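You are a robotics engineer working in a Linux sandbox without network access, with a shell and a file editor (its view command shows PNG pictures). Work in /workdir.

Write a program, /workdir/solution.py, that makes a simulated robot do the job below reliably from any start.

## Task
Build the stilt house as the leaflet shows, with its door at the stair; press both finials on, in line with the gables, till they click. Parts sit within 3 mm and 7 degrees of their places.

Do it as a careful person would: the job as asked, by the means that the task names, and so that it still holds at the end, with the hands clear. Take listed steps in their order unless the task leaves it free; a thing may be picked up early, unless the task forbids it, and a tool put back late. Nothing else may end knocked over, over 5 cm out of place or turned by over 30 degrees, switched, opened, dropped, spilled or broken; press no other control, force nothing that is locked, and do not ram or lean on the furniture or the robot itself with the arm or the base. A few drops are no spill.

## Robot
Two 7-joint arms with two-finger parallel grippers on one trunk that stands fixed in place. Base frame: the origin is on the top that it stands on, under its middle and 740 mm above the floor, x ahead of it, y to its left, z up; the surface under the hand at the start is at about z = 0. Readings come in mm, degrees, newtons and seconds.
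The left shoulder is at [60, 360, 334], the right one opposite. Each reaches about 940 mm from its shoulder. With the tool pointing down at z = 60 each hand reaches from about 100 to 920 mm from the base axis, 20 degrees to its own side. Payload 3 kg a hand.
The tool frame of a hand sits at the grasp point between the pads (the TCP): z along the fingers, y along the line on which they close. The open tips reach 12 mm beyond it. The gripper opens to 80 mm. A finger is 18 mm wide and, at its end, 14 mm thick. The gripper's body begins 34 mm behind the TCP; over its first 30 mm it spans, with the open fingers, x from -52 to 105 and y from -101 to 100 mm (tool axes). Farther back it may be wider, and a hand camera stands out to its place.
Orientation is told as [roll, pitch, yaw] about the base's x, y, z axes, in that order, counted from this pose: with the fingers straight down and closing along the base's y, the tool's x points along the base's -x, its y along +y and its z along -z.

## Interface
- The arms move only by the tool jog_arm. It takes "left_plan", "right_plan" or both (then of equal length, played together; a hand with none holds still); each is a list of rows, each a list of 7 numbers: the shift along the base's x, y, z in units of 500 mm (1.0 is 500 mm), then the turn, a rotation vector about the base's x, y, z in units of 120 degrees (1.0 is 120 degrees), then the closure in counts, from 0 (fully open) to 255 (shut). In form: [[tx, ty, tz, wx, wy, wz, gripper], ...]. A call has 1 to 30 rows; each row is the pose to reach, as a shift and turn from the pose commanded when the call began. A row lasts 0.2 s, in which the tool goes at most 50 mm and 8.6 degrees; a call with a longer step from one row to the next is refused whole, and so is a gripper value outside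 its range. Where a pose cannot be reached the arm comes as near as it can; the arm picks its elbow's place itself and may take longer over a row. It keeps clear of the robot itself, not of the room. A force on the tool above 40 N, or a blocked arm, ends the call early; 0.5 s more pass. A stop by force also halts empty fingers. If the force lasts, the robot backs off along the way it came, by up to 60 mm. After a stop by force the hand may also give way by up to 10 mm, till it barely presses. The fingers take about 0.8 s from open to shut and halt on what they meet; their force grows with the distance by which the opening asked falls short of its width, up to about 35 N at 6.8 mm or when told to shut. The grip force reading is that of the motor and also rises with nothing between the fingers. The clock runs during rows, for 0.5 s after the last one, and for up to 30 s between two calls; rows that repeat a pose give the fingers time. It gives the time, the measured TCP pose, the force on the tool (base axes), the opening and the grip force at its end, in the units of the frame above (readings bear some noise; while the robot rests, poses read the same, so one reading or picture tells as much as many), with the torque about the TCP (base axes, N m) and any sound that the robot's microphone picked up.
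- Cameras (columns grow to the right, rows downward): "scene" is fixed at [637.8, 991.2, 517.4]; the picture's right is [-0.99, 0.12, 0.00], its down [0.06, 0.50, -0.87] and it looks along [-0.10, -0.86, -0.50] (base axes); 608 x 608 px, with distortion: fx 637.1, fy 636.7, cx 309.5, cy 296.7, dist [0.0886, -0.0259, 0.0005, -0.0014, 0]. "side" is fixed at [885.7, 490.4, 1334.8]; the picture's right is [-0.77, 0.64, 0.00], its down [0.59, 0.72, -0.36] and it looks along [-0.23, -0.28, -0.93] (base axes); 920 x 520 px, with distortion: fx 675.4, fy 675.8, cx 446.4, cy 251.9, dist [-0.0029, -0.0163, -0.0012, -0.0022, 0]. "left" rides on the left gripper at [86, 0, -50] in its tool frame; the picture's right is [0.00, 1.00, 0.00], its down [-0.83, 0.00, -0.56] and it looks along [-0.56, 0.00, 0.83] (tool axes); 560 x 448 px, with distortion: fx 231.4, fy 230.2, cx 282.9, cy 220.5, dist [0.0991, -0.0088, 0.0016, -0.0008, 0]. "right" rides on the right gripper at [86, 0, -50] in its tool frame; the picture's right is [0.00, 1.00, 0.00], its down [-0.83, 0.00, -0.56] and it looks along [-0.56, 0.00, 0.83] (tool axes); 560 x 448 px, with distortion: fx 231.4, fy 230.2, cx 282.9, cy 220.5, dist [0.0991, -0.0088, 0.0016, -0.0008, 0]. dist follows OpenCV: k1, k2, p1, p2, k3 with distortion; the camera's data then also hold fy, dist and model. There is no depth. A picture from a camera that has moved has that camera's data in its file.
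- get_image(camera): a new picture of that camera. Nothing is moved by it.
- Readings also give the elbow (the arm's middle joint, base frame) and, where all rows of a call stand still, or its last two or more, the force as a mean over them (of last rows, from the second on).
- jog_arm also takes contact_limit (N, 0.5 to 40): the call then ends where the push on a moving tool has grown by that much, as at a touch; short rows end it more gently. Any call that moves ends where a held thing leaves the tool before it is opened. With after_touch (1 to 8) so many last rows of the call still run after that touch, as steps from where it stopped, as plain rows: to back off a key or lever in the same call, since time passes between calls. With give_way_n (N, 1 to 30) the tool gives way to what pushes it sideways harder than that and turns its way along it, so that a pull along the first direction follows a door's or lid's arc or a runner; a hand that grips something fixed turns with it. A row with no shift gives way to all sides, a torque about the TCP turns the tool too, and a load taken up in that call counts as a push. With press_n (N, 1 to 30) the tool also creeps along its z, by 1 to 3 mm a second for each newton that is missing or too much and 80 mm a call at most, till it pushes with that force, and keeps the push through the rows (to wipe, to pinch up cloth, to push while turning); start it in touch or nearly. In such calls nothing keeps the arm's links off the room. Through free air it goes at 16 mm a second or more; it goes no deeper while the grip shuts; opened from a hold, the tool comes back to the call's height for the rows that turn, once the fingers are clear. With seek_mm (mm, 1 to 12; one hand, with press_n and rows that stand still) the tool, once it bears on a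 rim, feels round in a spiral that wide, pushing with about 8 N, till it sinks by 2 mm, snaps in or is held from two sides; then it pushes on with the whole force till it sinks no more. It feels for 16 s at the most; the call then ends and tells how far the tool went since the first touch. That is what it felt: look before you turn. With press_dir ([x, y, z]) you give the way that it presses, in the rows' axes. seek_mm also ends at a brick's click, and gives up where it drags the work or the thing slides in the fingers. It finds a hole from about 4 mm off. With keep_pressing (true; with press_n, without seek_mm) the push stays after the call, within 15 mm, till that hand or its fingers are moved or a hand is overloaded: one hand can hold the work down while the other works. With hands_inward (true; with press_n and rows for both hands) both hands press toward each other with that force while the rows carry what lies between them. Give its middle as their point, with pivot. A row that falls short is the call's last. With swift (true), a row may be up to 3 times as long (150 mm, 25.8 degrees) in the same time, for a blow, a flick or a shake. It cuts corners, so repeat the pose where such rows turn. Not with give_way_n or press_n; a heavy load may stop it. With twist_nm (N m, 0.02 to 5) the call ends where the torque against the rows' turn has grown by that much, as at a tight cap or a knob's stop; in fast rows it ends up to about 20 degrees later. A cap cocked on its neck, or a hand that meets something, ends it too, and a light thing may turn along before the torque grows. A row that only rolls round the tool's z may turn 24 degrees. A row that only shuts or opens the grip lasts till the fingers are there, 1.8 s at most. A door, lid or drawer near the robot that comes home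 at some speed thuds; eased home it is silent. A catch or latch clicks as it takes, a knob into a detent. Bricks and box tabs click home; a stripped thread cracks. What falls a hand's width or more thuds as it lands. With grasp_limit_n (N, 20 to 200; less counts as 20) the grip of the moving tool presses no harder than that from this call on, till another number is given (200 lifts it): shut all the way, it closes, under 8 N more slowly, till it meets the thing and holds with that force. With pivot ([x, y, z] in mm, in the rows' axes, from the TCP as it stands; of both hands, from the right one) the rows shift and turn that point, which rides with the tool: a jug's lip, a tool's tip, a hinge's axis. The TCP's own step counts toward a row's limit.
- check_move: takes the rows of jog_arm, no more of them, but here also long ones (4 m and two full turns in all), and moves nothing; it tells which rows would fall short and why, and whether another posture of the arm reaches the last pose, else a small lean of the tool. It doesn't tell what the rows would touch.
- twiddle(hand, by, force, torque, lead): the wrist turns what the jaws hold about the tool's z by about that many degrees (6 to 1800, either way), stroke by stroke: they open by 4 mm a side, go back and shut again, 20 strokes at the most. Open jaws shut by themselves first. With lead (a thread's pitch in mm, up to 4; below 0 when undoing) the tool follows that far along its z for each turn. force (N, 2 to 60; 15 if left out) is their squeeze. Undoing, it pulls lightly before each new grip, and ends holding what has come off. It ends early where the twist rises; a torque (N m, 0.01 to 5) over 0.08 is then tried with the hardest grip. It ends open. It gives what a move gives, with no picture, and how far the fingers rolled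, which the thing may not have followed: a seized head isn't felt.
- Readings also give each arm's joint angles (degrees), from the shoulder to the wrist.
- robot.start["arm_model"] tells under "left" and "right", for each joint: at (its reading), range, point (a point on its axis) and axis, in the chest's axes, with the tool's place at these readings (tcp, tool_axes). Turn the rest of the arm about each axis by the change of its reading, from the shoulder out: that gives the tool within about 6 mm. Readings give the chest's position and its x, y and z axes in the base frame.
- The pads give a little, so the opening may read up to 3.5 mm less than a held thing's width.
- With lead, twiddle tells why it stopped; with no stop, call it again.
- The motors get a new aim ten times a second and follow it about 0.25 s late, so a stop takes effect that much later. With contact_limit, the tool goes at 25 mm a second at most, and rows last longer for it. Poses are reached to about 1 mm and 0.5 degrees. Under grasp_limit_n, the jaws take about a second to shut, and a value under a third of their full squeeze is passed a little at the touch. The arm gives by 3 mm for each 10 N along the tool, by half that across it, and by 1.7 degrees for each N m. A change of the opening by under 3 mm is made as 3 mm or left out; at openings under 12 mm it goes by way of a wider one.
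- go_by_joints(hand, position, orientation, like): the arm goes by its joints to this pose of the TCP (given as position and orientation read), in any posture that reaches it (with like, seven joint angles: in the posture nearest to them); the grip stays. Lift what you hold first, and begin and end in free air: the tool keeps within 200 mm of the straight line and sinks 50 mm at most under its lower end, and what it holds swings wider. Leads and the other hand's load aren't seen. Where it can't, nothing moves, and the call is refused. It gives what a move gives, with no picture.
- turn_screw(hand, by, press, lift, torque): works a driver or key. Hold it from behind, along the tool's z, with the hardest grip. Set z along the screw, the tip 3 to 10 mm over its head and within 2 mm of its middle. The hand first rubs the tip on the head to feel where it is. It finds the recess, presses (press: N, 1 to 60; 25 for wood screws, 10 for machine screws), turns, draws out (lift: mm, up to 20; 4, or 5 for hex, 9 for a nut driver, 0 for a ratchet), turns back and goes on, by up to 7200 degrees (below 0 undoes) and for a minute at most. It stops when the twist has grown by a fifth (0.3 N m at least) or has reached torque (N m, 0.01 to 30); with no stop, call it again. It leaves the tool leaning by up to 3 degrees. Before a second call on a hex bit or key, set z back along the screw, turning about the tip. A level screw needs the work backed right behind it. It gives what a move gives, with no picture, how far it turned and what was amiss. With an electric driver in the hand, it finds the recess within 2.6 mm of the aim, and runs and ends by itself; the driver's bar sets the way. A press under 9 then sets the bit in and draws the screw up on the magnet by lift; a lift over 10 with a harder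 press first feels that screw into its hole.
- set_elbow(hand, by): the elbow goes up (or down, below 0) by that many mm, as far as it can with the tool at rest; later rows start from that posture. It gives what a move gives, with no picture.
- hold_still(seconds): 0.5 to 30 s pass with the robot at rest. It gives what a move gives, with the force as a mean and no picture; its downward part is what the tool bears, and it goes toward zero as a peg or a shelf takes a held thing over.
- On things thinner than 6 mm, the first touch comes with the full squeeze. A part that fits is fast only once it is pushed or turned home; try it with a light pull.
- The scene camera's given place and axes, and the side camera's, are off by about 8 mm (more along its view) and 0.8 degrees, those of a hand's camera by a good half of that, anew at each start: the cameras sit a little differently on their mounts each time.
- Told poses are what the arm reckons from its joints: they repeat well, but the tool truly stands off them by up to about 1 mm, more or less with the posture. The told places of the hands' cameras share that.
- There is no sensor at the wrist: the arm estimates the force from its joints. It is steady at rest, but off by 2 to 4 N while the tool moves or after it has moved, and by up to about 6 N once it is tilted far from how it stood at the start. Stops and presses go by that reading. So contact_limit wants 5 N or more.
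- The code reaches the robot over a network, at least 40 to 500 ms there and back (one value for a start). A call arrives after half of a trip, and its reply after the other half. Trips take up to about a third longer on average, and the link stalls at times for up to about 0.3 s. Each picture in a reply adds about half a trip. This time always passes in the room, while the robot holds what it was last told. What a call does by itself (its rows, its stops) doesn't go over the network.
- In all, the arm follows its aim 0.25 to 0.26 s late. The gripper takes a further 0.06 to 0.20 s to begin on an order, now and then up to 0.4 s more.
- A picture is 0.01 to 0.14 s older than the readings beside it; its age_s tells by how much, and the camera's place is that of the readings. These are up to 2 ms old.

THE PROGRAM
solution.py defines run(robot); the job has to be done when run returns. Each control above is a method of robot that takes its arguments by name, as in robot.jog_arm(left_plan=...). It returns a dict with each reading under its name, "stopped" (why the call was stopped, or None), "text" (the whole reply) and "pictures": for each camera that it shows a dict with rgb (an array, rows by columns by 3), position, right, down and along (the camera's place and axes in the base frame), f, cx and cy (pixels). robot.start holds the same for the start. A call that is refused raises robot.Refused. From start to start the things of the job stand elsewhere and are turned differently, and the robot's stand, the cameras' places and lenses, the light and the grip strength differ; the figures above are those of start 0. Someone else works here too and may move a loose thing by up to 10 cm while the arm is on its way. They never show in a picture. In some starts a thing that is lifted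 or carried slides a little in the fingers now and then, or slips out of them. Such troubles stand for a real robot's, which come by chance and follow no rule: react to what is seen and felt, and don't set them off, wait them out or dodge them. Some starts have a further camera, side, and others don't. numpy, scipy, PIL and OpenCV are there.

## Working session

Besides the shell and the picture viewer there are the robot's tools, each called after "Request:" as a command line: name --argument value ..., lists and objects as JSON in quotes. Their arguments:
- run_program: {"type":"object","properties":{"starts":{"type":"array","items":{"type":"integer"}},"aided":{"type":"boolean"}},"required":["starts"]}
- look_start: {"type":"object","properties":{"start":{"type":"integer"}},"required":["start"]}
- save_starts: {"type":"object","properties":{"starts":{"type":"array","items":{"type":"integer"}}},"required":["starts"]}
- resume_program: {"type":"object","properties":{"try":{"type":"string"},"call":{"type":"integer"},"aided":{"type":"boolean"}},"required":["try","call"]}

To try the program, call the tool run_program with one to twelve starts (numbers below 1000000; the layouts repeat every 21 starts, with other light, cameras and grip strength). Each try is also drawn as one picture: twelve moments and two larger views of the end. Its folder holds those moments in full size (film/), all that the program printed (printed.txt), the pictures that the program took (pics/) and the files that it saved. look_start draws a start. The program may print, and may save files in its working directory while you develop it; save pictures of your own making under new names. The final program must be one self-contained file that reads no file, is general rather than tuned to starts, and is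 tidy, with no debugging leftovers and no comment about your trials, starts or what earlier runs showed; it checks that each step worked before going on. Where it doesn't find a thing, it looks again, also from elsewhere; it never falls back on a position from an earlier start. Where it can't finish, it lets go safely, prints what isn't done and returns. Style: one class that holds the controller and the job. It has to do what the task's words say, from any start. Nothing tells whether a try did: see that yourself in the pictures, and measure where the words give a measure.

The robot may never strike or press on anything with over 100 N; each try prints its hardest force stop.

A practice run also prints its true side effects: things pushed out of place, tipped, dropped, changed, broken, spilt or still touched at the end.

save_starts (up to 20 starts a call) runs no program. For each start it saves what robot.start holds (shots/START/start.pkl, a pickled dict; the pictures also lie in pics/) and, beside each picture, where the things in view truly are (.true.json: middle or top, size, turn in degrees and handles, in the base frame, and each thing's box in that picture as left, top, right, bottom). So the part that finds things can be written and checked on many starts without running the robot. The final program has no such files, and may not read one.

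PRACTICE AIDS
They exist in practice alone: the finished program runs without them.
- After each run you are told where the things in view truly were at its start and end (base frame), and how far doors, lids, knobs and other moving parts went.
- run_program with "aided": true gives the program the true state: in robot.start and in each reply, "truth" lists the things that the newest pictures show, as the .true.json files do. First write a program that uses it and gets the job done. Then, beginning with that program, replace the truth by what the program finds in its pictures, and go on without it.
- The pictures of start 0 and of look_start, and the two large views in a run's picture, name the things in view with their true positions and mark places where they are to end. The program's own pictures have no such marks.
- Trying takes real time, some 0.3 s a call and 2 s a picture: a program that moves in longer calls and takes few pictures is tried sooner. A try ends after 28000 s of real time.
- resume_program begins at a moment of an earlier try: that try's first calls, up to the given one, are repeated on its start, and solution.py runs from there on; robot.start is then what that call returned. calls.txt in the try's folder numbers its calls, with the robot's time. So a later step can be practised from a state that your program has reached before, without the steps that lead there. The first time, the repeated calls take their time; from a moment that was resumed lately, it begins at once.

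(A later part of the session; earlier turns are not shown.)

```bash
cd /workdir/dev; cat > /tmp/e4.py <<'EOF'
from ed import *
method('p6','alike','''
    def alike(self, shape, pose, poses):
        """Which of the poses are about the same as the first. Of a round part only the axis counts."""
        shifts = norm((poses - pose)[:, :3] @ np.append(shape.middle, 1), axis=1)
        axes = [2, 2] if shape.round else [0, 1, 2]
        return (shifts < 4 + 0.08 * shape.radius) & (norm((poses - pose)[:, :3, axes], axis=(1, 2)) < 0.7)
''')
sub('p6','''        """The few best of many poses, after trying others about them within a shrinking spread."""
''','''        """The few best of many poses, after trying others about them within a shrinking spread.

        How a round part is turned shows only in its fine edges, so these are heeded earlier.
        """
''')
sub('p6','''        for level, count, scale in ((0, 30, 1), (0, 20, 0.6), (0, 12, 0.35), (1, 8, 0.17), (1, 4, 0)):
''','''        levels = (0, 0, int(shape.round), 1, 1)
        for level, count, scale in zip(levels, (30, 20, 12, 8, 4), (1, 0.6, 0.35, 0.17, 0)):
''')
EOF
PYTHONPATH=. python /tmp/e4.py; sed -n 20,33p ../src/p2_shapes.py; grep -n '"jar"' ../src/*.py; head -n 22 lb.py; ls *.pkl 2>/dev/null | head
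```

```text
            edges += [self.edge_samples(a, b, normal, normal, step) for a, b in zip(outline, ends)]
        edges, skin = (self.random.permutation(np.vstack(rows)) for rows in (edges, skin))
        colours = np.array([self.COLOURS.index(paint(row[:3], row[3:])) for row in skin])
        painted = np.nonzero(colours)[0]
        ranks = [np.count_nonzero(colours[:k] == colours[k]) for k in painted]
        spots = painted[np.argsort(ranks, kind="stable")]
        corners = np.vstack(solids)
        low, high = corners.min(axis=0), corners.max(axis=0)
        return Record(planes=planes, edges=edges, skin=skin[spots], colours=colours[spots], corners=corners,
                      cloud=np.float32(np.vstack([corners, edges[:, :3], skin[:, :3]]).T.copy()),
                      middle=(low + high) / 2, half=(high - low) / 2, radius=norm(high - low) / 2,
                      step=step, hooks=hooks, grasps=None, grasp_step=10,
                      twins=[self.spun(360 * k / symmetry) for k in range(symmetry)], **facts)

../src/p2_shapes.py:82:                "jar": self.jar_shape(), "stair": self.stair_shape(), "roof": self.roof_shape(),
../src/p90_stock.py:113:        for kind in ("roof", "floor", "jar", "finial", "finial", "stair"):
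../src/p91_handle.py:19:        turn = thing.kind != "jar" or abs(thing.pose[2, 2]) < 0.9
../src/p91_handle.py:275:        turn = thing.kind != "jar"
../src/p91_handle.py:303:                and (turn < 6 or loose or seat.kind == "jar"))
../src/p92_job.py:11:                  ("jar", "board", (47, -62, 13), 0, 5), ("stair", "board", (0, -53.5, 13), 0, 5),
"""bench for in-hand measuring"""
import sys; sys.path.insert(0,'/workdir/dev')
from rp import *
L=pickle.load(open('/tmp/loadset.pkl','rb'))
def load(e):
    b,V,T=snap({0:(0,0,START0),**e['pics']},e['sn'])
    for v in V: v.play=0.15 if v is V[0] else 1.0
    return b,V,T[0]
def get(run,call): return [e for e in L if e['run'].endswith(run) and e['call']==call][0]
BAD={('037_start165',556),('037_start165',562),('021_start66',343)}|{('020_start11',c) for c in(300,303,308,340,343)}|{('020_start18',c) for c in(292,297,303,309,430,435,441)}|{('020_start19',220),('020_start19',223),('020_start10',377)}
def trial(a):
    i,mode=a; e=L[i]; b,V,t=load(e); arm=b.holder(t); rng=np.random.default_rng(i); b.random=rng; true=e['final']; t.pose=true
    size=0
    if mode:
        size=rng.uniform(2,min(32,0.5*t.shape.radius)); an=rng.uniform(0,6.28); turn=rng.normal()*(6 if mode==1 else 15)
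        t.pose=arm.tool@b.pose((size*np.cos(an),0,size*np.sin(an)),(0,turn,0))@inv(arm.tool)@true
    ms=[]; sa=b.search_about
    b.search_about=lambda *a,**k:(ms.append(sa(*a,**k)),ms[-1])[1]
    t0=time.process_time()
    try: b.measure_load(arm,V); err=norm(b.carry(t.pose,t.shape.corners)-b.carry(true,t.shape.corners),axis=1).max()
    except RuntimeError: err=-1
    if t.kind=='jar': err=norm((t.pose-true)[:3,3])
eye005L.pkl
eye006.pkl
eyes.pkl
```

```bash
cd /workdir/dev; cat > /tmp/e5.py <<'EOF'
from ed import *
sub('p2','step=step, hooks=hooks, grasps=None, grasp_step=10,','step=step, hooks=hooks, grasps=None, grasp_step=10, round=symmetry > 4,')
sub('p91','turn = thing.kind != "jar" or abs(thing.pose[2, 2]) < 0.9','turn = not thing.shape.round or abs(thing.pose[2, 2]) < 0.9')
sub('p91','        turn = thing.kind != "jar"\n','        turn = not thing.shape.round\n')
sub('p91','(turn < 6 or loose or seat.kind == "jar")','(turn < 6 or loose or thing.shape.round)')
method('p91','press_on','''
    def plan_turn(self, finial, goal):
        """A way to take a finial by its cross and turn it to a goal, with the stances on the way.

        A grip is of use only if the wrist can make the whole turn from it.
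        """
        cross = self.pose((0, 0, 26.5), (0, 0, 90)) @ self.TOOL_DOWN
        grasps = [Record(tool=twin @ cross, width=4, rough=False, cost=0) for twin in finial.shape.twins]
        known = {}
        for plan in self.options(finial, [goal], list(self.arms.values()), grasps, known, True):
            if self.in_reach(finial, plan, known):
                plan.turning = self.follow(plan.pick.low, self.line(plan.pick.low.tool, plan.place.low.tool))
                if plan.turning and self.leeway(plan.arm, plan.turning[-1].joints) > 4:
                    return plan
        return None

    def turn_and_press(self, arm, seat, goal):
        """Turns a held finial to its goal and presses till it clicks.

        The hand also keeps the roof from sliding along its ridge, and draws it back if it has.
        """
        slip = self.roof_slip()
        tool = self.moved(arm.tool, -slip, (0, 0, self.twist(arm.load.pose, goal)))
        if not self.glide(arm, tool, 1):
            return
        for thing in [seat.base] + [each for each in self.of_kind("finial") if each.seat]:
            thing.pose = self.moved(thing.pose, -slip)
        self.clicked = seat.clicked
        for force in (8, 12, 16, 20, 25, 30, 30):
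            if not self.clicked:
                self.jog(arm, [self.raised(tool, arm.tool[2, 3] - tool[2, 3])] * 8, press_n=force)
        seat.clicked = self.clicked

    def press_on(self, finial, seat):
        """Takes a finial on its peg by its cross, turns it in line with the gables and presses it home."""
        twins = sorted(finial.shape.twins, key=lambda twin: abs(self.twist(self.home(seat) @ twin, finial.pose)))
        plan = next(filter(None, (self.plan_turn(finial, self.home(seat) @ twin) for twin in twins)), None)
EOF
sed -n '/def press_on/,$p' ../src/p91_handle.py | head -n 5; python - <<'EOF'
import sys; sys.path.insert(0,'/workdir/dev')
from rp import *
import subprocess
EOF
ls ../runs/044_start217 | grep cp_ | tr '\n' ' '
```

```text
    def press_on(self, finial, seat):
        """Takes a finial on its peg by its cross, turns it and presses it home.

        The hand also keeps the roof from sliding along its ridge, and draws it back if it has.
        """
cp_108.pkl cp_136.pkl cp_143.pkl cp_164.pkl cp_236.pkl cp_260.pkl cp_311.pkl cp_328.pkl cp_345.pkl cp_35.pkl cp_386.pkl cp_428.pkl cp_444.pkl cp_469.pkl cp_477.pkl cp_489.pkl cp_511.pkl cp_538.pkl cp_559.pkl cp_580.pkl cp_605.pkl cp_611.pkl cp_629.pkl cp_639.pkl cp_65.pkl cp_654.pkl cp_699.pkl cp_724.pkl cp_747.pkl cp_771.pkl cp_792.pkl cp_804.pkl cp_817.pkl cp_843.pkl cp_858.pkl cp_860.pkl cp_862.pkl cp_864.pkl cp_866.pkl cp_868.pkl cp_87.pkl cp_870.pkl cp_877.pkl cp_97.pkl 
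```

```bash
cd /workdir/dev; cat > /tmp/e5.py <<'EOF'
from ed import *
sub('p2','step=step, hooks=hooks, grasps=None, grasp_step=10,','step=step, hooks=hooks, grasps=None, grasp_step=10, round=symmetry > 4,')
sub('p91','turn = thing.kind != "jar" or abs(thing.pose[2, 2]) < 0.9','turn = not thing.shape.round or abs(thing.pose[2, 2]) < 0.9')
sub('p91','        turn = thing.kind != "jar"\n','        turn = not thing.shape.round\n')
sub('p91','(turn < 6 or loose or seat.kind == "jar")','(turn < 6 or loose or thing.shape.round)')
method('p91','press_on','''
    def plan_turn(self, finial, seat):
        """A way to take a finial by its cross and turn it in line, within the wrist's range; or None."""
        cross = self.pose((0, 0, 26.5), (0, 0, 90)) @ self.TOOL_DOWN
        grasps = [Record(tool=twin @ cross, width=4, rough=False, cost=0) for twin in finial.shape.twins]
        arms, nearest, known = list(self.arms.values()), self.nearest_twin(finial, seat), {}
        for twin in (nearest, nearest @ self.spun(180)):
            for plan in self.options(finial, [self.home(seat) @ twin], arms, grasps, known, picking=True):
                if self.in_reach(finial, plan, known):
                    poses = self.line(plan.pick.low.tool, plan.place.low.tool)
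                    plan.twin, plan.turning = twin, self.follow(plan.pick.low, poses)
                    if plan.turning:
                        return plan
        return None

    def turn_and_press(self, arm, seat, twin):
        """Turns a held finial in line, and presses it ever harder till it clicks.

        The hand also keeps the roof from sliding along its ridge, and draws it back if it has.
        """
        slip = self.roof_slip()
        tool = self.moved(arm.tool, -slip, (0, 0, self.twist(arm.load.pose, self.home(seat) @ twin)))
        if not self.glide(arm, tool, 1):
            arm.vain.append(arm.tool)
            return
        for thing in [seat.base] + [each for each in self.of_kind("finial") if each.seat]:
            thing.pose = self.moved(thing.pose, -slip)
        self.clicked = seat.clicked
        for force in (8, 12, 16, 20, 25, 30, 30):
            if not self.clicked:
                self.jog(arm, [self.raised(tool, arm.tool[2, 3] - tool[2, 3])] * 8, press_n=force)
        seat.clicked = self.clicked

    def press_on(self, finial, seat):
        """Takes a finial that sits loose on its peg, presses it home and checks that it sits."""
        if not (plan := self.plan_turn(finial, seat)):
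            raise RuntimeError("no hand can turn the finial")
        self.approach(plan)
        self.post_watcher(finial, plan.pick, 0, *plan.turning, plan.place.top)
        self.check_seat(plan.arm, finial)
        self.grip(finial, plan)
        try:
            self.turn_and_press(plan.arm, seat, plan.twin)
        finally:
            self.release(plan.arm, plan.place)
        if seat.clicked:
            finial.pose = self.home(seat) @ plan.twin
        self.check_seat(plan.arm, finial)
        if not seat.clicked:
            raise RuntimeError("the finial does not click")
''')
EOF
PYTHONPATH=. python /tmp/e5.py; ./build.sh dev ""; cat > t26.py <<'EOF'
from fake2 import *
b=rp.from_cp('/workdir/runs/044_start217/cp_843.pkl'); b.seats=b.make_seats() if not b.seats else b.seats
seat=b.seats[13]; f=b.occupant(seat); p=b.plan_turn(f,seat)
print(p.arm.name,p.cost,p.pick.low.joints,p.turning[-1].joints,b.twist(f.pose,b.home(seat)@p.twin))
EOF
python t26.py; grep -n "press" logs.py | cut -c1-200
```

```text
left 32.65687715261237 [ 25.  -1.  -0. 138.  -0.  43. -81.] [ 25.  -1.   0. 138.  -0.  42.  -1.] 79.77584813495008
17:wrap('jog', lambda s, r, c, arm, poses, **k: k.get('press_n', 0) > 3 and print(f' press {k["press_n"]} F', arm.force, (arm.tool - c)[:3, 3], arm.opening, s.clicked, 'z %.1f' % c[2, 3]), lambda s, a
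```

```bash
cd /workdir/dev; cat > t27.py <<'EOF'
"""t27.py layouts: length and mean height of carrying, by kind"""
from fake import *
import os, collections, io, contextlib
for s in map(int,sys.argv[1:]):
    b=layout(s); log=[]; faked(b,log); jog=b.jog; S=collections.defaultdict(list); t0=time.time()
    if os.environ.get('HIGH'): b.LOW_PORCH_HEIGHTS=()
    def j(arm,poses,**k):
        if arm.load and not k:
            for a,c in zip([arm.tool]+poses,poses): S[arm.load.kind].append((norm((a-c)[:3,3]),b.lowest(b.changed(arm.load,pose=c@arm.grasp))))
        return jog(arm,poses,**k)
    b.jog=j
    try:
        with contextlib.redirect_stdout(io.StringIO()): b.build()
    except Exception as e: print('FAIL',e)
    out=[]
    for k,v in S.items():
        v=np.array(v); out.append(f'{k[:4]} {v[:,0].sum():4.0f}/{v[:,0]@v[:,1]/v[:,0].sum():3.0f}')
    print(f'{s:2d}',*out,f'{time.time()-t0:.0f}s',flush=True)
EOF
export OMP_NUM_THREADS=1 OPENBLAS_NUM_THREADS=1; python t27.py 1 3 4 5 6 7 > /tmp/o1 & HIGH=1 python t27.py 1 3 4 5 6 7 > /tmp/o2; wait; cat /tmp/o1; echo; cat /tmp/o2
```

```text
 1 stil 2162/117 floo  402/120 wind  298/103 door  461/152 gabl  630/121 jar  718/144 stai  756/166 roof  558/187 fini 1328/184 41s
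 3 stil 2084/104 floo  383/119 wind  374/129 door  299/103 gabl  830/162 jar  582/124 stai  581/165 roof  709/197 fini  827/131 34s
 4 stil 2307/105 floo  378/118 wind  500/156 door  303/104 gabl  870/138 jar  649/168 stai  667/169 roof  537/185 fini  946/126 35s
 5 stil 2114/118 floo  501/125 wind  437/149 door  247/ 83 gabl  795/162 jar  357/113 stai  599/126 roof  554/186 fini 1031/127 31s
 6 stil 2118/118 floo  558/ 89 wind  281/102 door  497/154 gabl  647/123 jar  481/120 stai  417/ 93 roof  436/150 fini  700/130 28s
 7 stil 2468/131 floo  505/125 wind  493/154 door  301/ 85 gabl  893/165 jar  315/108 stai  529/ 93 roof  482/179 fini 1176/164 38s

 1 stil 2162/117 floo  402/120 wind  298/103 door  461/152 gabl  645/123 jar  718/144 stai  756/166 roof  558/187 fini 1379/192 36s
 3 stil 2084/104 floo  383/119 wind  374/129 door  299/103 gabl  830/162 jar  582/124 stai  581/165 roof  709/197 fini  866/140 30s
 4 stil 2307/105 floo  378/118 wind  500/156 door  303/104 gabl  870/138 jar  649/168 stai  667/169 roof  537/185 fini  946/126 30s
 5 stil 2114/118 floo  501/125 wind  437/149 door  247/ 83 gabl  795/162 jar  357/113 stai  599/126 roof  554/186 fini 1031/127 28s
 6 stil 2118/118 floo  657/130 wind  281/102 door  497/154 gabl  661/124 jar  481/120 stai  417/ 93 roof  436/150 fini  700/130 25s
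 7 stil 2468/131 floo  505/125 wind  493/154 door  301/ 85 gabl  893/165 jar  315/108 stai  590/121 roof  482/179 fini 1176/164 34s
```

```bash
cd /workdir; ls; wc -l src/*; cat dev/build.sh; cat dev/ff.sh; ls runs | tail -15
```

```text
dev
pics
runs
shots
solution.py
src
start0
v
    81 src/p0_head.py
    74 src/p1_geometry.py
   252 src/p2_shapes.py
   125 src/p3_arm.py
    78 src/p4_motion.py
   247 src/p5_views.py
   230 src/p6_search.py
   236 src/p7_room.py
   463 src/p8_plan.py
   230 src/p90_stock.py
   364 src/p91_handle.py
   252 src/p92_job.py
  2632 total
#!/bin/bash
# build.sh final | dev ["extra python" | file]
cd /workdir
cat $(ls src/p*.py | LC_ALL=C sort) > solution.py
if [ "$1" != final ]; then cat dev/harness.py >> solution.py; if [ -f "$2" ]; then cat "$2" >> solution.py; else echo -e "$2" >> solution.py; fi; fi
python -c "import solution"
#!/bin/bash
cd /workdir/dev; export OMP_NUM_THREADS=1 OPENBLAS_NUM_THREADS=1
echo ${@:-$(seq 0 20)} | tr ' ' '\n' | xargs -P2 -n1 timeout 400 python fake.py 2>&1 | grep --line-buffered -v "^Trying"
043_start205
043_start206
043_start207
044_start208
044_start209
044_start210
044_start211
044_start212
044_start213
044_start214
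044_start215
044_start216
044_start217
044_start218
044_start219
```

```bash
cd /workdir/src; cat p0_head.py p1_geometry.py p2_shapes.py p3_arm.py p4_motion.py
```

```text
"""Builds the stilt house with two arms and their hand cameras.

Every part is known by its shape. Its place is found by laying that shape over the pictures;
grips and ways are then chosen so that hands and arms stay clear of all that stands about.
Lengths are in mm, angles in degrees, and a pose is a 4 x 4 matrix in the base frame.
"""
import contextlib
import functools
import heapq
import itertools
from types import SimpleNamespace as Record

import cv2
import numpy as np
from numpy.linalg import inv, norm
from scipy.ndimage import maximum_filter, uniform_filter
from scipy.spatial import ConvexHull
from scipy.spatial.distance import cdist
from scipy.spatial.transform import Rotation


class StiltHouseBuilder:
    """The controller of both arms, and the job that it does.

    It works with these kinds of records:
      thing   a part or a fixture: its kind, shape and pose, the seat it is in, and whether it went astray
      seat    a step of the leaflet: the kind of part, the thing that bears it, and its pose there
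      arm     an arm's model, joints and tool, with its load; a stance is an arm as it would stand
      view    a picture with its camera
      grasp   the tool's pose on a part, with the width between the pads
      access  an arm's stances low at a part and clear above it
      plan    an arm and a grasp, with the accesses to pick a part up and to set it down
    A mishap raises RuntimeError. That ends the attempt, and the job goes on from what is then seen.
    """

    HANDS = ("left", "right")
    TOOL_DOWN = np.diag([-1.0, 1.0, -1.0, 1.0])
    CAMERA_PLACE = np.array([86.0, 0.0, -50.0])
    CAMERA_AXIS = np.array([-0.56, 0.0, 0.83])
    FULL_OPENING = 80.0
    EMPTY = 0.5  # the opening under which shut fingers hold nothing
    # The ranges of hue and of saturation, and the most brightness, where the table counts as white.
    TINTS = {"any": (0, 0, 1, 0, 0), "grey": (-60, 300, 0, 0.16, 2), "pale": (28, 65, 0.12, 0.33, 2),
             "green": (80, 135, 0.2, 1, 2), "teal": (140, 195, 0.2, 1, 2), "red": (-12, 12, 0.4, 1, 2),
             "clay": (8, 31, 0.28, 0.9, 2), "brown": (10, 62, 0.27, 0.8, 0.66),
             "tan": (30, 39.5, 0.3, 0.55, 2), "yellow": (38, 52, 0.36, 1, 2)}
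    COLOURS = list(TINTS)
    RACKS = {"wall rack": ("window wall", "door wall", "gable", "gable"), "stilt rack": ("stilt",) * 4}
    FIXTURES = (*RACKS, "leaflet")
    # Whence each hand looks over its side: the point aimed at, distance, heading and dip.
    OUTLOOKS = {"right": [((500, -170, 0), 400, 10, 72), ((520, -170, 0), 400, 90, 65),
                          ((490, -130, 0), 420, 160, 58)],
                "left": [((580, 430, 0), 400, 0, 75), ((600, 450, 0), 400, -70, 80),
                         ((520, 200, 0), 420, -90, 70), ((320, 430, 0), 420, -170, 62),
                         ((330, 130, 50), 420, -160, 60)]}
    # Points along the edges of a unit cube.
    CUBE_EDGES = np.array([np.roll((share, a, b), k) for a in (0, 1) for b in (0, 1)
                           for k in range(3) for share in np.linspace(0, 1, 30)])
    DEPTH_GRID = 4  # pixels to a cell of a depth map
    LEAST_MERIT = 0.35  # from which a part counts as made out in the pictures
    SHALLOW = (9.6, 10.4, 11.2, 12)  # how far the tool stays back from a flat part held by its edges
    SMALL = 45  # the radius up to which a part may be tumbled, or gripped anyhow
    FAIR_COST = 150  # from which it is better to lay a part down and grip it anew
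    NUDGES = (0, 0, 2, -2, 4, -4)  # how far aside of its aim, along the pads, a part is set in at each try
    PASSING_SLACK = 12  # how much wider than a part the fingers open when it goes from hand to hand
    TRAVEL_GAP = 14.0  # the room that an arm on its way keeps to all else
    PORCH_HEIGHTS = (170, 240, 310, 390)  # to which a tool rises before it goes across
    LOW_PORCH_HEIGHTS = (100, 135)  # those that are tried first with a part in hand
    ROW_SHIFT, CARRYING_SHIFT, ROW_TURN = 45.0, 16.0, 8.0  # the longest steps from row to row

    def __init__(self, robot):
        self.robot = robot
        self.random = np.random.default_rng(0)
        self.shapes = self.make_shapes()
        self.arms = {hand: self.make_arm(hand) for hand in self.HANDS}
        self.feet = self.foot_balls()
        self.things, self.missing, self.seats = [], [], []
        self.board = self.table = None
        self.clicked = False
        self.note_readings(robot.start)

    # ------------------------------------------------------------------ geometry

    @staticmethod
    def pose(place=(0, 0, 0), turn=(0, 0, 0)):
        """The pose with this place and this rotation vector; both may be stacks."""
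        place, turn = np.broadcast_arrays(np.asarray(place, float), np.asarray(turn, float))
        result = np.zeros(place.shape[:-1] + (4, 4))
        result[..., :3, :3] = Rotation.from_rotvec(np.radians(turn)).as_matrix()
        result[..., :3, 3] = place
        result[..., 3, 3] = 1
        return result

    @staticmethod
    def carry(pose, points):
        """Points of a pose's own frame in the outer frame."""
        return points @ pose[:3, :3].T + pose[:3, 3]

    @staticmethod
    def difference(start, end):
        """The shift and the rotation vector that lead from one pose to another."""
        turn = cv2.Rodrigues(end[:3, :3] @ start[:3, :3].T)[0].ravel()
        return end[:3, 3] - start[:3, 3], np.degrees(turn)

    @staticmethod
    def unit(vectors):
        return vectors / (norm(vectors, axis=-1, keepdims=True) + 1e-9)

    @staticmethod
    def lean(pose, axis=(0, 0, 1)):
        """The angle between a pose's z and an axis."""
        return np.degrees(np.arccos(np.clip(pose[..., :3, 2] @ axis, -1, 1)))

    def moved(self, pose, shift=(0, 0, 0), turn=(0, 0, 0)):
        """A pose turned about its own origin and shifted, both in the outer axes."""
        result = self.pose(turn=turn) @ pose
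        result[..., :3, 3] = pose[..., :3, 3] + shift
        return result

    def raised(self, pose, height):
        return self.moved(pose, (0, 0, height))

    def spun(self, yaw):
        return self.pose(turn=(0, 0, yaw))

    @staticmethod
    def rectangle(x, y, width, height):
        return np.array([[-1, -1], [1, -1], [1, 1], [-1, 1]]) * (width / 2, height / 2) + (x, y)

    @staticmethod
    def oval(x, y, radii, corners=16):
        angles = np.arange(corners) * 2 * np.pi / corners
        return np.column_stack([np.cos(angles), np.sin(angles)]) * radii + (x, y)

    def rounded(self, width, height, radius):
        middles = self.rectangle(0, 0, width - 2 * radius, height - 2 * radius)
        points = np.vstack([self.oval(x, y, radius) for x, y in middles])
        return points[ConvexHull(points).vertices]

    @staticmethod
    def on_plane(outline, level, axis=2):
        return np.insert(np.asarray(outline, float), axis, level, axis=1)

    def prism(self, outline, low, high, axis=2):
        return np.vstack([self.on_plane(outline, level, axis) for level in (low, high)])

    def turned(self, profile, x=0, y=0):
        """The corners of a round solid, from pairs of radius and height."""
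        return np.vstack([self.on_plane(self.oval(x, y, radius), z) for radius, z in profile])

    @staticmethod
    def depth_in(planes, points):
        """How deep points lie in a convex solid; negative outside."""
        return -(planes[:, :3] @ points.T + planes[:, 3:]).max(axis=0)

    # ------------------------------------------------------------------ the parts' shapes

    def make_shape(self, solids, paint, lines=(), step=1.5, symmetry=1, hooks=(), **facts):
        """Samples the edges and the skin of a union of convex solids.

        paint names the colour at a point with a normal; lines are outlines on the faces,
        each with its face's normal; hooks are the places of windows along x. The facts are kept
        with the shape: its main colour, and its pinches. A pinch is a point, the line along which
        the fingers close on it, the width there, how far the tool may stay back, and any extra cost.
        """
        hulls = [ConvexHull(corners) for corners in solids]
        planes = [np.unique(hull.equations.round(4), axis=0) for hull in hulls]
        edges, skin = [], []
        for index, hull in enumerate(hulls):
            others = planes[:index] + planes[index + 1:]
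            edges.append(self.outer_edges(hull, others, step))
            skin.append(self.outer_skin(hull, others, 2 * step))
        for outline, normal in lines:
            ends = np.roll(outline, -1, axis=0) if len(outline) > 2 else outline[1:]
            edges += [self.edge_samples(a, b, normal, normal, step) for a, b in zip(outline, ends)]
        edges, skin = (self.random.permutation(np.vstack(rows)) for rows in (edges, skin))
        colours = np.array([self.COLOURS.index(paint(row[:3], row[3:])) for row in skin])
        painted = np.nonzero(colours)[0]
        ranks = [np.count_nonzero(colours[:k] == colours[k]) for k in painted]
        spots = painted[np.argsort(ranks, kind="stable")]
        corners = np.vstack(solids)
        low, high = corners.min(axis=0), corners.max(axis=0)
        return Record(planes=planes, edges=edges, skin=skin[spots], colours=colours[spots], corners=corners,
                      cloud=np.float32(np.vstack([corners, edges[:, :3], skin[:, :3]]).T.copy()),
                      middle=(low + high) / 2, half=(high - low) / 2, radius=norm(high - low) / 2,
                      step=step, hooks=hooks, grasps=None, grasp_step=10, round=symmetry > 4,
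                      twins=[self.spun(360 * k / symmetry) for k in range(symmetry)], **facts)

    def edge_samples(self, start, end, normal, other_normal, step):
        """Rows of point, direction and the normals of the two faces that meet there."""
        count = max(1, round(norm(end - start) / step))
        points = start + np.outer((np.arange(count) + 0.5) / count, end - start)
        rest = np.concatenate([self.unit(end - start), normal, other_normal])
        return np.hstack([points, np.tile(rest, (count, 1))])

    def covered(self, solids, points):
        """Which points lie within any of the solids."""
        return np.any([self.depth_in(planes, points) > 0 for planes in solids]
                      + [np.zeros(len(points), bool)], axis=0)

    def outer_edges(self, hull, others, step):
        """A solid's edges, without those that are buried or where a face goes on flat."""
        normals, rows = hull.equations[:, :3], []
        for face, neighbours in enumerate(hull.neighbors):
            for corner, other in enumerate(neighbours):
                if other > face and normals[face] @ normals[other] < 0.9999:
                    start, end = hull.points[np.delete(hull.simplices[face], corner)]
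                    rows.append(self.edge_samples(start, end, normals[face], normals[other], step))
        rows = np.vstack(rows)
        points, first, second = rows[:, :3], rows[:, 6:9], rows[:, 9:]
        keep = ~(self.covered(others, points + 0.2 * first)
                 & self.covered(others, points + 0.2 * second))
        for face, other in ((first, second), (second, first)):
            beyond = points + 0.5 * self.unit(other - face * (face * other).sum(1)[:, None])
            keep &= (self.covered(others, beyond + 0.1 * face)
                     | ~self.covered(others, beyond - 0.1 * face))
        return rows[keep]

    def some_faces(self, hull, count):
        """Faces of a solid, drawn by lot in keeping with their sizes."""
        triangles = hull.points[hull.simplices]
        areas = norm(np.cross(*(triangles[:, k] - triangles[:, 0] for k in (1, 2))), axis=1)
        return self.random.choice(len(areas), count, p=areas / areas.sum())

    def outer_skin(self, hull, others, step):
        """Rows of point and normal, strewn over the free faces of a solid."""
        faces = self.some_faces(hull, int(hull.area / step ** 2))
        shares = self.random.dirichlet((1, 1, 1), len(faces))
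        points = np.einsum("nk,nkd->nd", shares, hull.points[hull.simplices[faces]])
        normals = hull.equations[faces, :3]
        return np.hstack([points, normals])[~self.covered(others, points + 0.2 * normals)]

    def make_shapes(self):
        return {"board": self.board_shape(), "stilt": self.stilt_shape(),
                "floor": self.floor_shape(), "window wall": self.wall_shape(door=False),
                "door wall": self.wall_shape(door=True), "gable": self.gable_shape(),
                "jar": self.jar_shape(), "stair": self.stair_shape(), "roof": self.roof_shape(),
                "finial": self.finial_shape(), "leaflet": self.leaflet_shape(),
                "stilt rack": self.rack_shape(178, 30, 18), "wall rack": self.rack_shape(197, 104, 16)}

    def rack_shape(self, length, width, height):
        solids = [self.prism(self.rectangle(0, 0, length, width), 4, height),
                  self.prism(self.rectangle(0, 0, length + 20, width + 20), 0, 4)]
        return self.make_shape(solids, lambda *_: "pale", step=2)

    def on_top(self, outlines, height, up=1.0):
        """Lines on a level face."""
        return [(self.on_plane(outline, height), np.array([0, 0, up])) for outline in outlines]

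    def on_both_faces(self, outlines):
        """Lines on both faces of a wall or a gable."""
        return [(self.on_plane(outline, 2.5 * side, 1), np.array([0, side, 0.0]))
                for outline in outlines for side in (-1, 1)]

    def board_shape(self):
        holes = [self.rectangle(x, y, 12.4, 12.4) for x in (-44, 44) for y in (2, 44)]
        yard = self.oval(15.3, -60.9, (53.3, 30.5), 48)
        marks = [self.rectangle(0, -53.5, 33, 55), self.oval(47, -62, 10.4, 24)]
        marks += [np.array(pair) for pair in zip(yard, np.roll(yard, -1, axis=0))
                  if abs(pair[0][0] + pair[1][0]) > 36 or pair[0][1] < -60]

        def paint(point, normal):
            if normal[2] < 0.5:
                return "any"
            in_yard = norm((point[:2] - (15.3, -60.9)) / (53.3, 30.5)) < 1
            return "pale" if in_yard else "green"

        return self.make_shape([self.prism(self.rounded(190, 190, 11.6), 0, 18)], paint,
                               self.on_top(holes + marks, 18), step=3, colour="green")

    def stilt_shape(self):
        solids = [self.prism(self.rectangle(0, 0, 11.8, 11.8), 0, 60),
                  self.turned([(3.4, 60), (3.4, 68), (1.7, 71)])]
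        return self.make_shape(solids, lambda point, _: "brown" if point[2] < 60.1 else "any",
                               colour="brown", symmetry=4, pinches=[
                                   ((0, 0, z), axis, 12, (0, 7, 11, 15)) for z in (50, 40, 25, 10)
                                   for axis in np.eye(3)[:2]]
                               + [((x, y, 35.5), (0, 0, 1), 71, (7, 10))
                                  for x, y in [(0, 0), *self.oval(0, 0, 6, 4)]])

    def floor_shape(self):
< truncated lines 282-343 >
...([self.oval(0, 0, 8)], 33), colour="clay", symmetry=24,
                               pinches=[((0, 0, 20), (x, y, 0), 29, (0, 5, 8))
                                        for x, y in self.oval(0, 0, 1, 24)[:12]]
                               + [((0, 0, 16.5), (0, 0, 1), 33, (3,))])

    def stair_shape(self):
        heights = 15 + 10.5 * np.arange(5)
        solids = [self.prism(self.rectangle(0, 10.8 * (k - 2), 32, 10.8), 0, height)
                  for k, height in enumerate(heights)]
        return self.make_shape(solids, lambda _, normal: "grey" if normal[1] > -0.5 else "any",
                               colour="grey", pinches=[((0, y, z), (1, 0, 0), 32, (0, 6))
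                                                       for y, z in ((8, 36), (0, 28), (16, 46))]
                               + [((0, 11, 17), (1, 0, 0), 32, (0, 6), 30),
                                  ((0, 0, 10), (0, 1, 0), 54, (10, 16)),
                                  ((0, 21.6, 28.5), (0, 0, 1), 57, (0, 10))])

    def roof_shape(self):
        solids = [self.prism([(-8, 60.8), (8, 60.8), (8, 82), (-8, 82)], -71, 71, 0)]
        for side in (-1, 1):
            slope = [(59.1 * side, 0), (53.9 * side, 0), (0, 64.1), (0, 70.3)]
            solids += [self.prism(slope, -71, 71, 0),
                       self.turned([(3, 82), (3, 88), (1.8, 90)], 57 * side)]

        def paint(point, normal):
            return "red" if point[2] < 82.1 and normal[2] > -0.1 else "any"

        return self.make_shape(solids, paint, step=2.5, colour="red", symmetry=2,
                               pinches=[((x, 0, 76), (0, 1, 0), 16, (0, 4)) for x in (0, -20, 20)]
                               + [((x, 48 * side, 10), (0, 0.766 * side, 0.643), 4, (0,))
                                  for x in (0, -60, 60) for side in (-1, 1)])

    def finial_shape(self):
        solids = [self.prism(self.rectangle(0, 0, 16, 16), 0, 12)]
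        for side in (-1, 1):
            along = np.array([side * np.sin(np.radians(35.5)), np.cos(np.radians(35.5))])
            across = np.array([along[1], -along[0]])
            arm = [(0, 17.6) + along * a + across * b for a in (-8.5, 18.85) for b in (-2.25, 2.25)]
            solids.append(self.prism(arm, -2, 2, 0))
        slanting = [(np.array([0, 1.5, 16.4]), np.array([0, 0.581, 0.814]), 37.8),
                    (np.array([0, 0, 6.0]), np.array([0, 0.927, 0.375]), 19.3)]
        socket = (self.on_plane(self.oval(0, 0, 3.15, 12), 0), np.array([0, 0, -1.0]))
        return self.make_shape(solids, lambda *_: "yellow", [socket], step=1, colour="yellow",
                               symmetry=2, pinches=[((0, 0, z), axis, 16, (3, 6, 9, 12))
                                                    for z in (9, 11) for axis in np.eye(3)[:2]]
                               + [((0, 0, 17.1), (0, 0, 1), 34.3, (6, 9, 12))]
                               + [(point * (1, side, 1), axis * (1, side, 1), width, (7, 10), self.FAIR_COST)
                                  for point, axis, width in slanting for side in (-1, 1)])

    def leaflet_shape(self):
        solids = [self.prism([(-96, 0), (96, 0), (-55, 264), (-60, 264)], -210, 210, 1)]
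        face = self.pose((96, 0, 0), (0, -29.8, 0)) @ self.pose(turn=(69.3, 69.3, 69.3))
        prints = [("red", 127, 56, 24), ("red", -25, 64, 12), ("red", 153, 149, 10),
                  ("green", -150, 228, 16), ("green", -50, 208, 14), ("green", -152, 116, 14),
                  ("green", 50, 206, 12), ("green", 152, 204, 10)]

        def paint(point, normal):
            place = self.carry(inv(face), point)[:2]
            gap, colour = min((norm(place - (x, y)) - size, tint) for tint, x, y, size in prints)
            facing = normal @ face[:3, 2] > 0.9
            return colour if facing and gap < 0 else "grey" if facing and gap > 40 else "any"

        outlines = [self.rectangle(127, 47.5, 68, 69), self.rectangle(127.5, 56.5, 53, 43)]
        lines = [(self.carry(face, self.on_plane(outline, 0)), face[:3, 2]) for outline in outlines]
        return self.make_shape(solids, paint, lines, step=4, colour="red")

    # ------------------------------------------------------------------ the arms

    def make_arm(self, hand):
        start = self.robot.start
        model = start["arm_model"][hand]
        chest = self.pose(start["chest position"])
        chest[:3, :3] = np.transpose(start["chest axes"])
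        home = self.pose(model["tcp"])
        home[:3, :3] = Rotation.from_matrix(np.transpose(model["tool_axes"])).as_matrix()
        return Record(name=hand, at=np.array(model["at"]), limits=np.array(model["range"]),
                      points=self.carry(chest, np.array(model["point"])), home=chest @ home,
                      axes=self.unit(np.array(model["axis"]) @ chest[:3, :3].T),
                      eye=np.eye(4), sightings=[], bias=np.zeros(3), white=None,
                      vain=[], view=None, closure=0,
                      load=None, grasp=None, first_grasp=None, width=0, askew=False)

    def note_readings(self, reply):
        for hand, arm in self.arms.items():
            arm.told = self.pose(reply[f"{hand}_position"])
            arm.told[:3, :3] = Rotation.from_euler(
                "xyz", reply[f"{hand}_orientation"], degrees=True).as_matrix()
            arm.told = arm.told @ self.TOOL_DOWN
            arm.tool = self.moved(arm.told, arm.bias)
            arm.joints = np.array(reply[f"{hand}_joint angles"], float)
            arm.opening = reply[f"{hand}_gripper_width"]
            arm.force = np.array(reply[f"{hand}_wrist_force"], float)
            if arm.load:
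                arm.load.pose = arm.tool @ arm.grasp

    def other(self, arm):
        return self.arms["left" if arm.name == "right" else "right"]

    @staticmethod
    def chain(arm, joints):
        """The tool's pose, and a point and the axis of each joint, at these angles."""
        turns = Rotation.from_rotvec(arm.axes * np.radians(joints - arm.at)[:, None]).as_matrix()
        link, points, axes = np.eye(4), np.empty((7, 3)), np.empty((7, 3))
        for k, turn in enumerate(turns):
            points[k] = link[:3, :3] @ arm.points[k] + link[:3, 3]
            axes[k] = link[:3, :3] @ arm.axes[k]
            link[:3, :3] = link[:3, :3] @ turn
            link[:3, 3] = points[k] - link[:3, :3] @ arm.points[k]
        return link @ arm.home, points, axes

    def solve(self, arm, goal, joints, rounds=8):
        """Joint angles near the given ones that reach a pose, or None."""
        low, high = arm.limits[:, 0] + 2, arm.limits[:, 1] - 2
        for _ in range(rounds):
            tool, points, axes = self.chain(arm, joints)
            shift, turn = self.difference(tool, goal)
            if norm(shift) < 1 and norm(turn) < 0.5:
                return joints
            error = np.concatenate([shift / 300, np.radians(turn)])
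            error *= min(1, 0.5 / norm(error))
            rates = np.hstack([np.cross(axes, tool[:3, 3] - points) / 300, axes]).T
            for _ in range(2):
                step = np.degrees(rates.T @ np.linalg.solve(rates @ rates.T + 1e-3 * np.eye(6),
                                                            error))
                stuck = ((joints <= low) & (step < 0)) | ((joints >= high) & (step > 0))
                if not stuck.any():
                    break
                rates[:, stuck] = 0
            joints = np.clip(joints + step, low, high)
        return None

    def posture_for(self, arm, goal):
        """Joint angles for a pose, found from the plain posture that faces it."""
        x, y, _ = goal[:3, 3] - 200 * goal[:3, 2] - arm.points[0]
        joints = np.array([np.degrees(np.arctan2(y, x)) * arm.axes[0, 2], 10, 0, 125, 0, 45, 0])
        tool, _, axes = self.chain(arm, joints)
        twist = self.twist(tool, goal) * np.sign(axes[6, 2])
        middle = arm.limits[6].mean()
        joints[6] = np.clip((twist - middle + 180) % 360 - 180 + middle, *arm.limits[6])
        return self.solve(arm, goal, joints, rounds=25)

    @staticmethod
    def twist(start, end):
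        """The part about the vertical of the turn between two poses."""
        turn = end[..., :2, :3] @ start[:2, :3].T
        return np.degrees(np.arctan2(turn[..., 1, 0] - turn[..., 0, 1], turn[..., 0, 0] + turn[..., 1, 1]))

    def link_balls(self, arm):
        """Rows of middle and radius that enclose the arm from its elbow to its flange."""
        tool, points, axes = self.chain(arm, arm.joints)
        elbow, wrist, flange = points[3], points[4], points[6]
        back = axes[4] * np.sign(axes[4] @ (elbow - wrist))
        balls = [(*points[2], 72), (*elbow, 75), (*wrist, 56)]
        balls += [(*(wrist + back * length), 60) for length in (90, 170, 250, 330)]
        balls += [(*(wrist + back * length + axes[5] * side), 52)
                  for length in (0, 80) for side in (-70, 70)]
        balls += [(*(flange - tool[:3, 2] * length), 52) for length in (50, 105, 145)]
        return np.array(balls)

    def foot_balls(self):
        """Rows of middle and radius that enclose the columns under both shoulders."""
        return np.array([(x + ahead, y, z, radius) for x, y, _ in
                         (arm.points[0] for arm in self.arms.values())
                         for ahead, z, radius in ((-25, 20, 105), (0, 110, 70), (0, 190, 68),
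                                                  (0, 260, 75), (0, 335, 125))])

    def arm_balls(self, arm):
        """Rows of middle and radius that enclose the arm with its hand and its load."""
        hand = np.array([(0, -70, -70, 52), (0, 0, -70, 58), (0, 70, -70, 52), (0, 0, -130, 90),
                         (85, 0, -55, 30), (0, -35, -10, 38), (0, 35, -10, 38)], float)
        if arm.load:
            hand = np.vstack([hand, [*self.carry(arm.grasp, arm.load.shape.middle),
                                     arm.load.shape.radius]])
        hand[:, :3] = self.carry(arm.tool, hand[:, :3])
        return np.vstack([self.link_balls(arm), hand])

    @staticmethod
    def hand_boxes(opening):
        """The hand in its tool frame as boxes by two corners; the first four are the fingers."""
        half = opening / 2
        return np.array([[(-9.5, half, -10), (9.5, half + 15, 12)],
                         [(-9.5, -half - 15, -10), (9.5, -half, 12)],
                         [(-11, half, -36), (11, half + 26, -10)],
                         [(-11, -half - 26, -36), (11, -half, -10)],
                         [(-21, -102, -52), (21, 102, -34)],
                         [(-32, -104, -105), (32, 104, -52)],
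                         [(-53, -18, -88), (-27, 18, -37)],
                         [(70, -16, -90), (107, 16, -43)],
                         [(30, -8, -100), (75, 8, -65)],
                         [(-47, -100, -155), (47, 100, -100)]], float)

    # ------------------------------------------------------------------ moving

    def rows(self, arm, poses):
        """The rows that lead a tool from where it stands through these poses."""
        return [[*(shift / 500).tolist(), *(turn / 120).tolist(), arm.closure]
                for shift, turn in (self.difference(arm.tool, pose) for pose in poses)]

    def line(self, start, end, step=ROW_SHIFT):
        """Poses a row apart on the straight way between two poses."""
        shift, turn = self.difference(start, end)
        count = int(max(norm(shift) / step, norm(turn) / self.ROW_TURN)) + 1
        return [self.moved(start, shift * k / count, turn * k / count) for k in range(1, count + 1)]

    def note_move(self, reply):
        """Takes in the reply to a move. Tells whether the move went to its end."""
        self.note_readings(reply)
        self.clicked |= any(sound in str(reply.get("heard")) for sound in ("snap", "click"))
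        for arm in self.arms.values():
            if arm.load and arm.opening < (self.EMPTY if arm.askew else arm.width - 3.5):
                self.note_slip(arm)
        return not reply["stopped"] and "out of reach" not in reply["text"]

    def note_slip(self, arm):
        """Ends the attempt as the fingers close in: their part has left them, or has turned in them."""
        self.note_readings(self.robot.hold_still(seconds=0.5))
        if arm.opening < self.EMPTY:
            self.lose(arm.load, "has left the fingers")
        arm.askew = True
        raise RuntimeError(f"the {arm.load.kind} has turned in the fingers")

    def jog(self, arm, poses, **options):
        """Leads a tool through poses. Tells whether it went to their end without a stop."""
        for first in range(0, len(poses), 20):
            plan = {f"{arm.name}_plan": self.rows(arm, poses[first:first + 20])}
            if not self.note_move(self.robot.jog_arm(**plan, **options)):
                return False
        return True

    def change_posture(self, arm, joints):
        """Brings an arm into another posture, with its tool where it is."""
        turn = Rotation.from_matrix((arm.told @ self.TOOL_DOWN)[:3, :3])
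        try:
            return self.note_move(self.robot.go_by_joints(
                hand=arm.name, position=arm.told[:3, 3].tolist(),
                orientation=turn.as_euler("xyz", degrees=True).tolist(), like=joints.tolist()))
        except self.robot.Refused:
            arm.vain.append(arm.tool)
            return False

    def glide(self, arm, goal, step=ROW_SHIFT, **options):
        return self.jog(arm, self.line(arm.tool, goal, step), **options)

    def set_opening(self, arm, opening):
        arm.closure = int(round(255 * (1 - min(opening, self.FULL_OPENING) / self.FULL_OPENING)))
        self.jog(arm, [arm.tool])

    def arc(self, arm, start, end, twist):
        """Poses a row apart on a way round the shoulder, turning about the vertical by twist."""
        centre = arm.points[0, :2]
        near, far = (complex(*(pose[:2, 3] - centre)) for pose in (start, end))
        sweep = np.angle(far / near)
        _, swing = self.difference(start, self.moved(end, turn=(0, 0, -twist)))
        rise = end[2, 3] - start[2, 3]
        length = norm([abs(far) - abs(near), sweep * max(abs(near), abs(far)), rise])
        count = int(max(length / self.ROW_SHIFT, norm([twist, norm(swing)]) / self.ROW_TURN)) + 1
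        poses = []
        for share in np.arange(1, count + 1) / count:
            place = near * np.exp(1j * sweep * share) * (1 + (abs(far / near) - 1) * share) - near
            poses.append(self.moved(self.moved(start, turn=swing * share),
                                    (place.real, place.imag, rise * share), (0, 0, twist * share)))
        return poses

    def view_pose(self, target, distance, heading, dip):
        """The tool pose from which the camera looks at a point along a heading, dipping by dip."""
        tool = self.spun(heading) @ self.pose(turn=(0, dip - 56, 0)) @ self.TOOL_DOWN
        camera = self.CAMERA_PLACE + distance * self.CAMERA_AXIS
        return self.moved(tool, np.asarray(target) - tool[:3, :3] @ camera)
```

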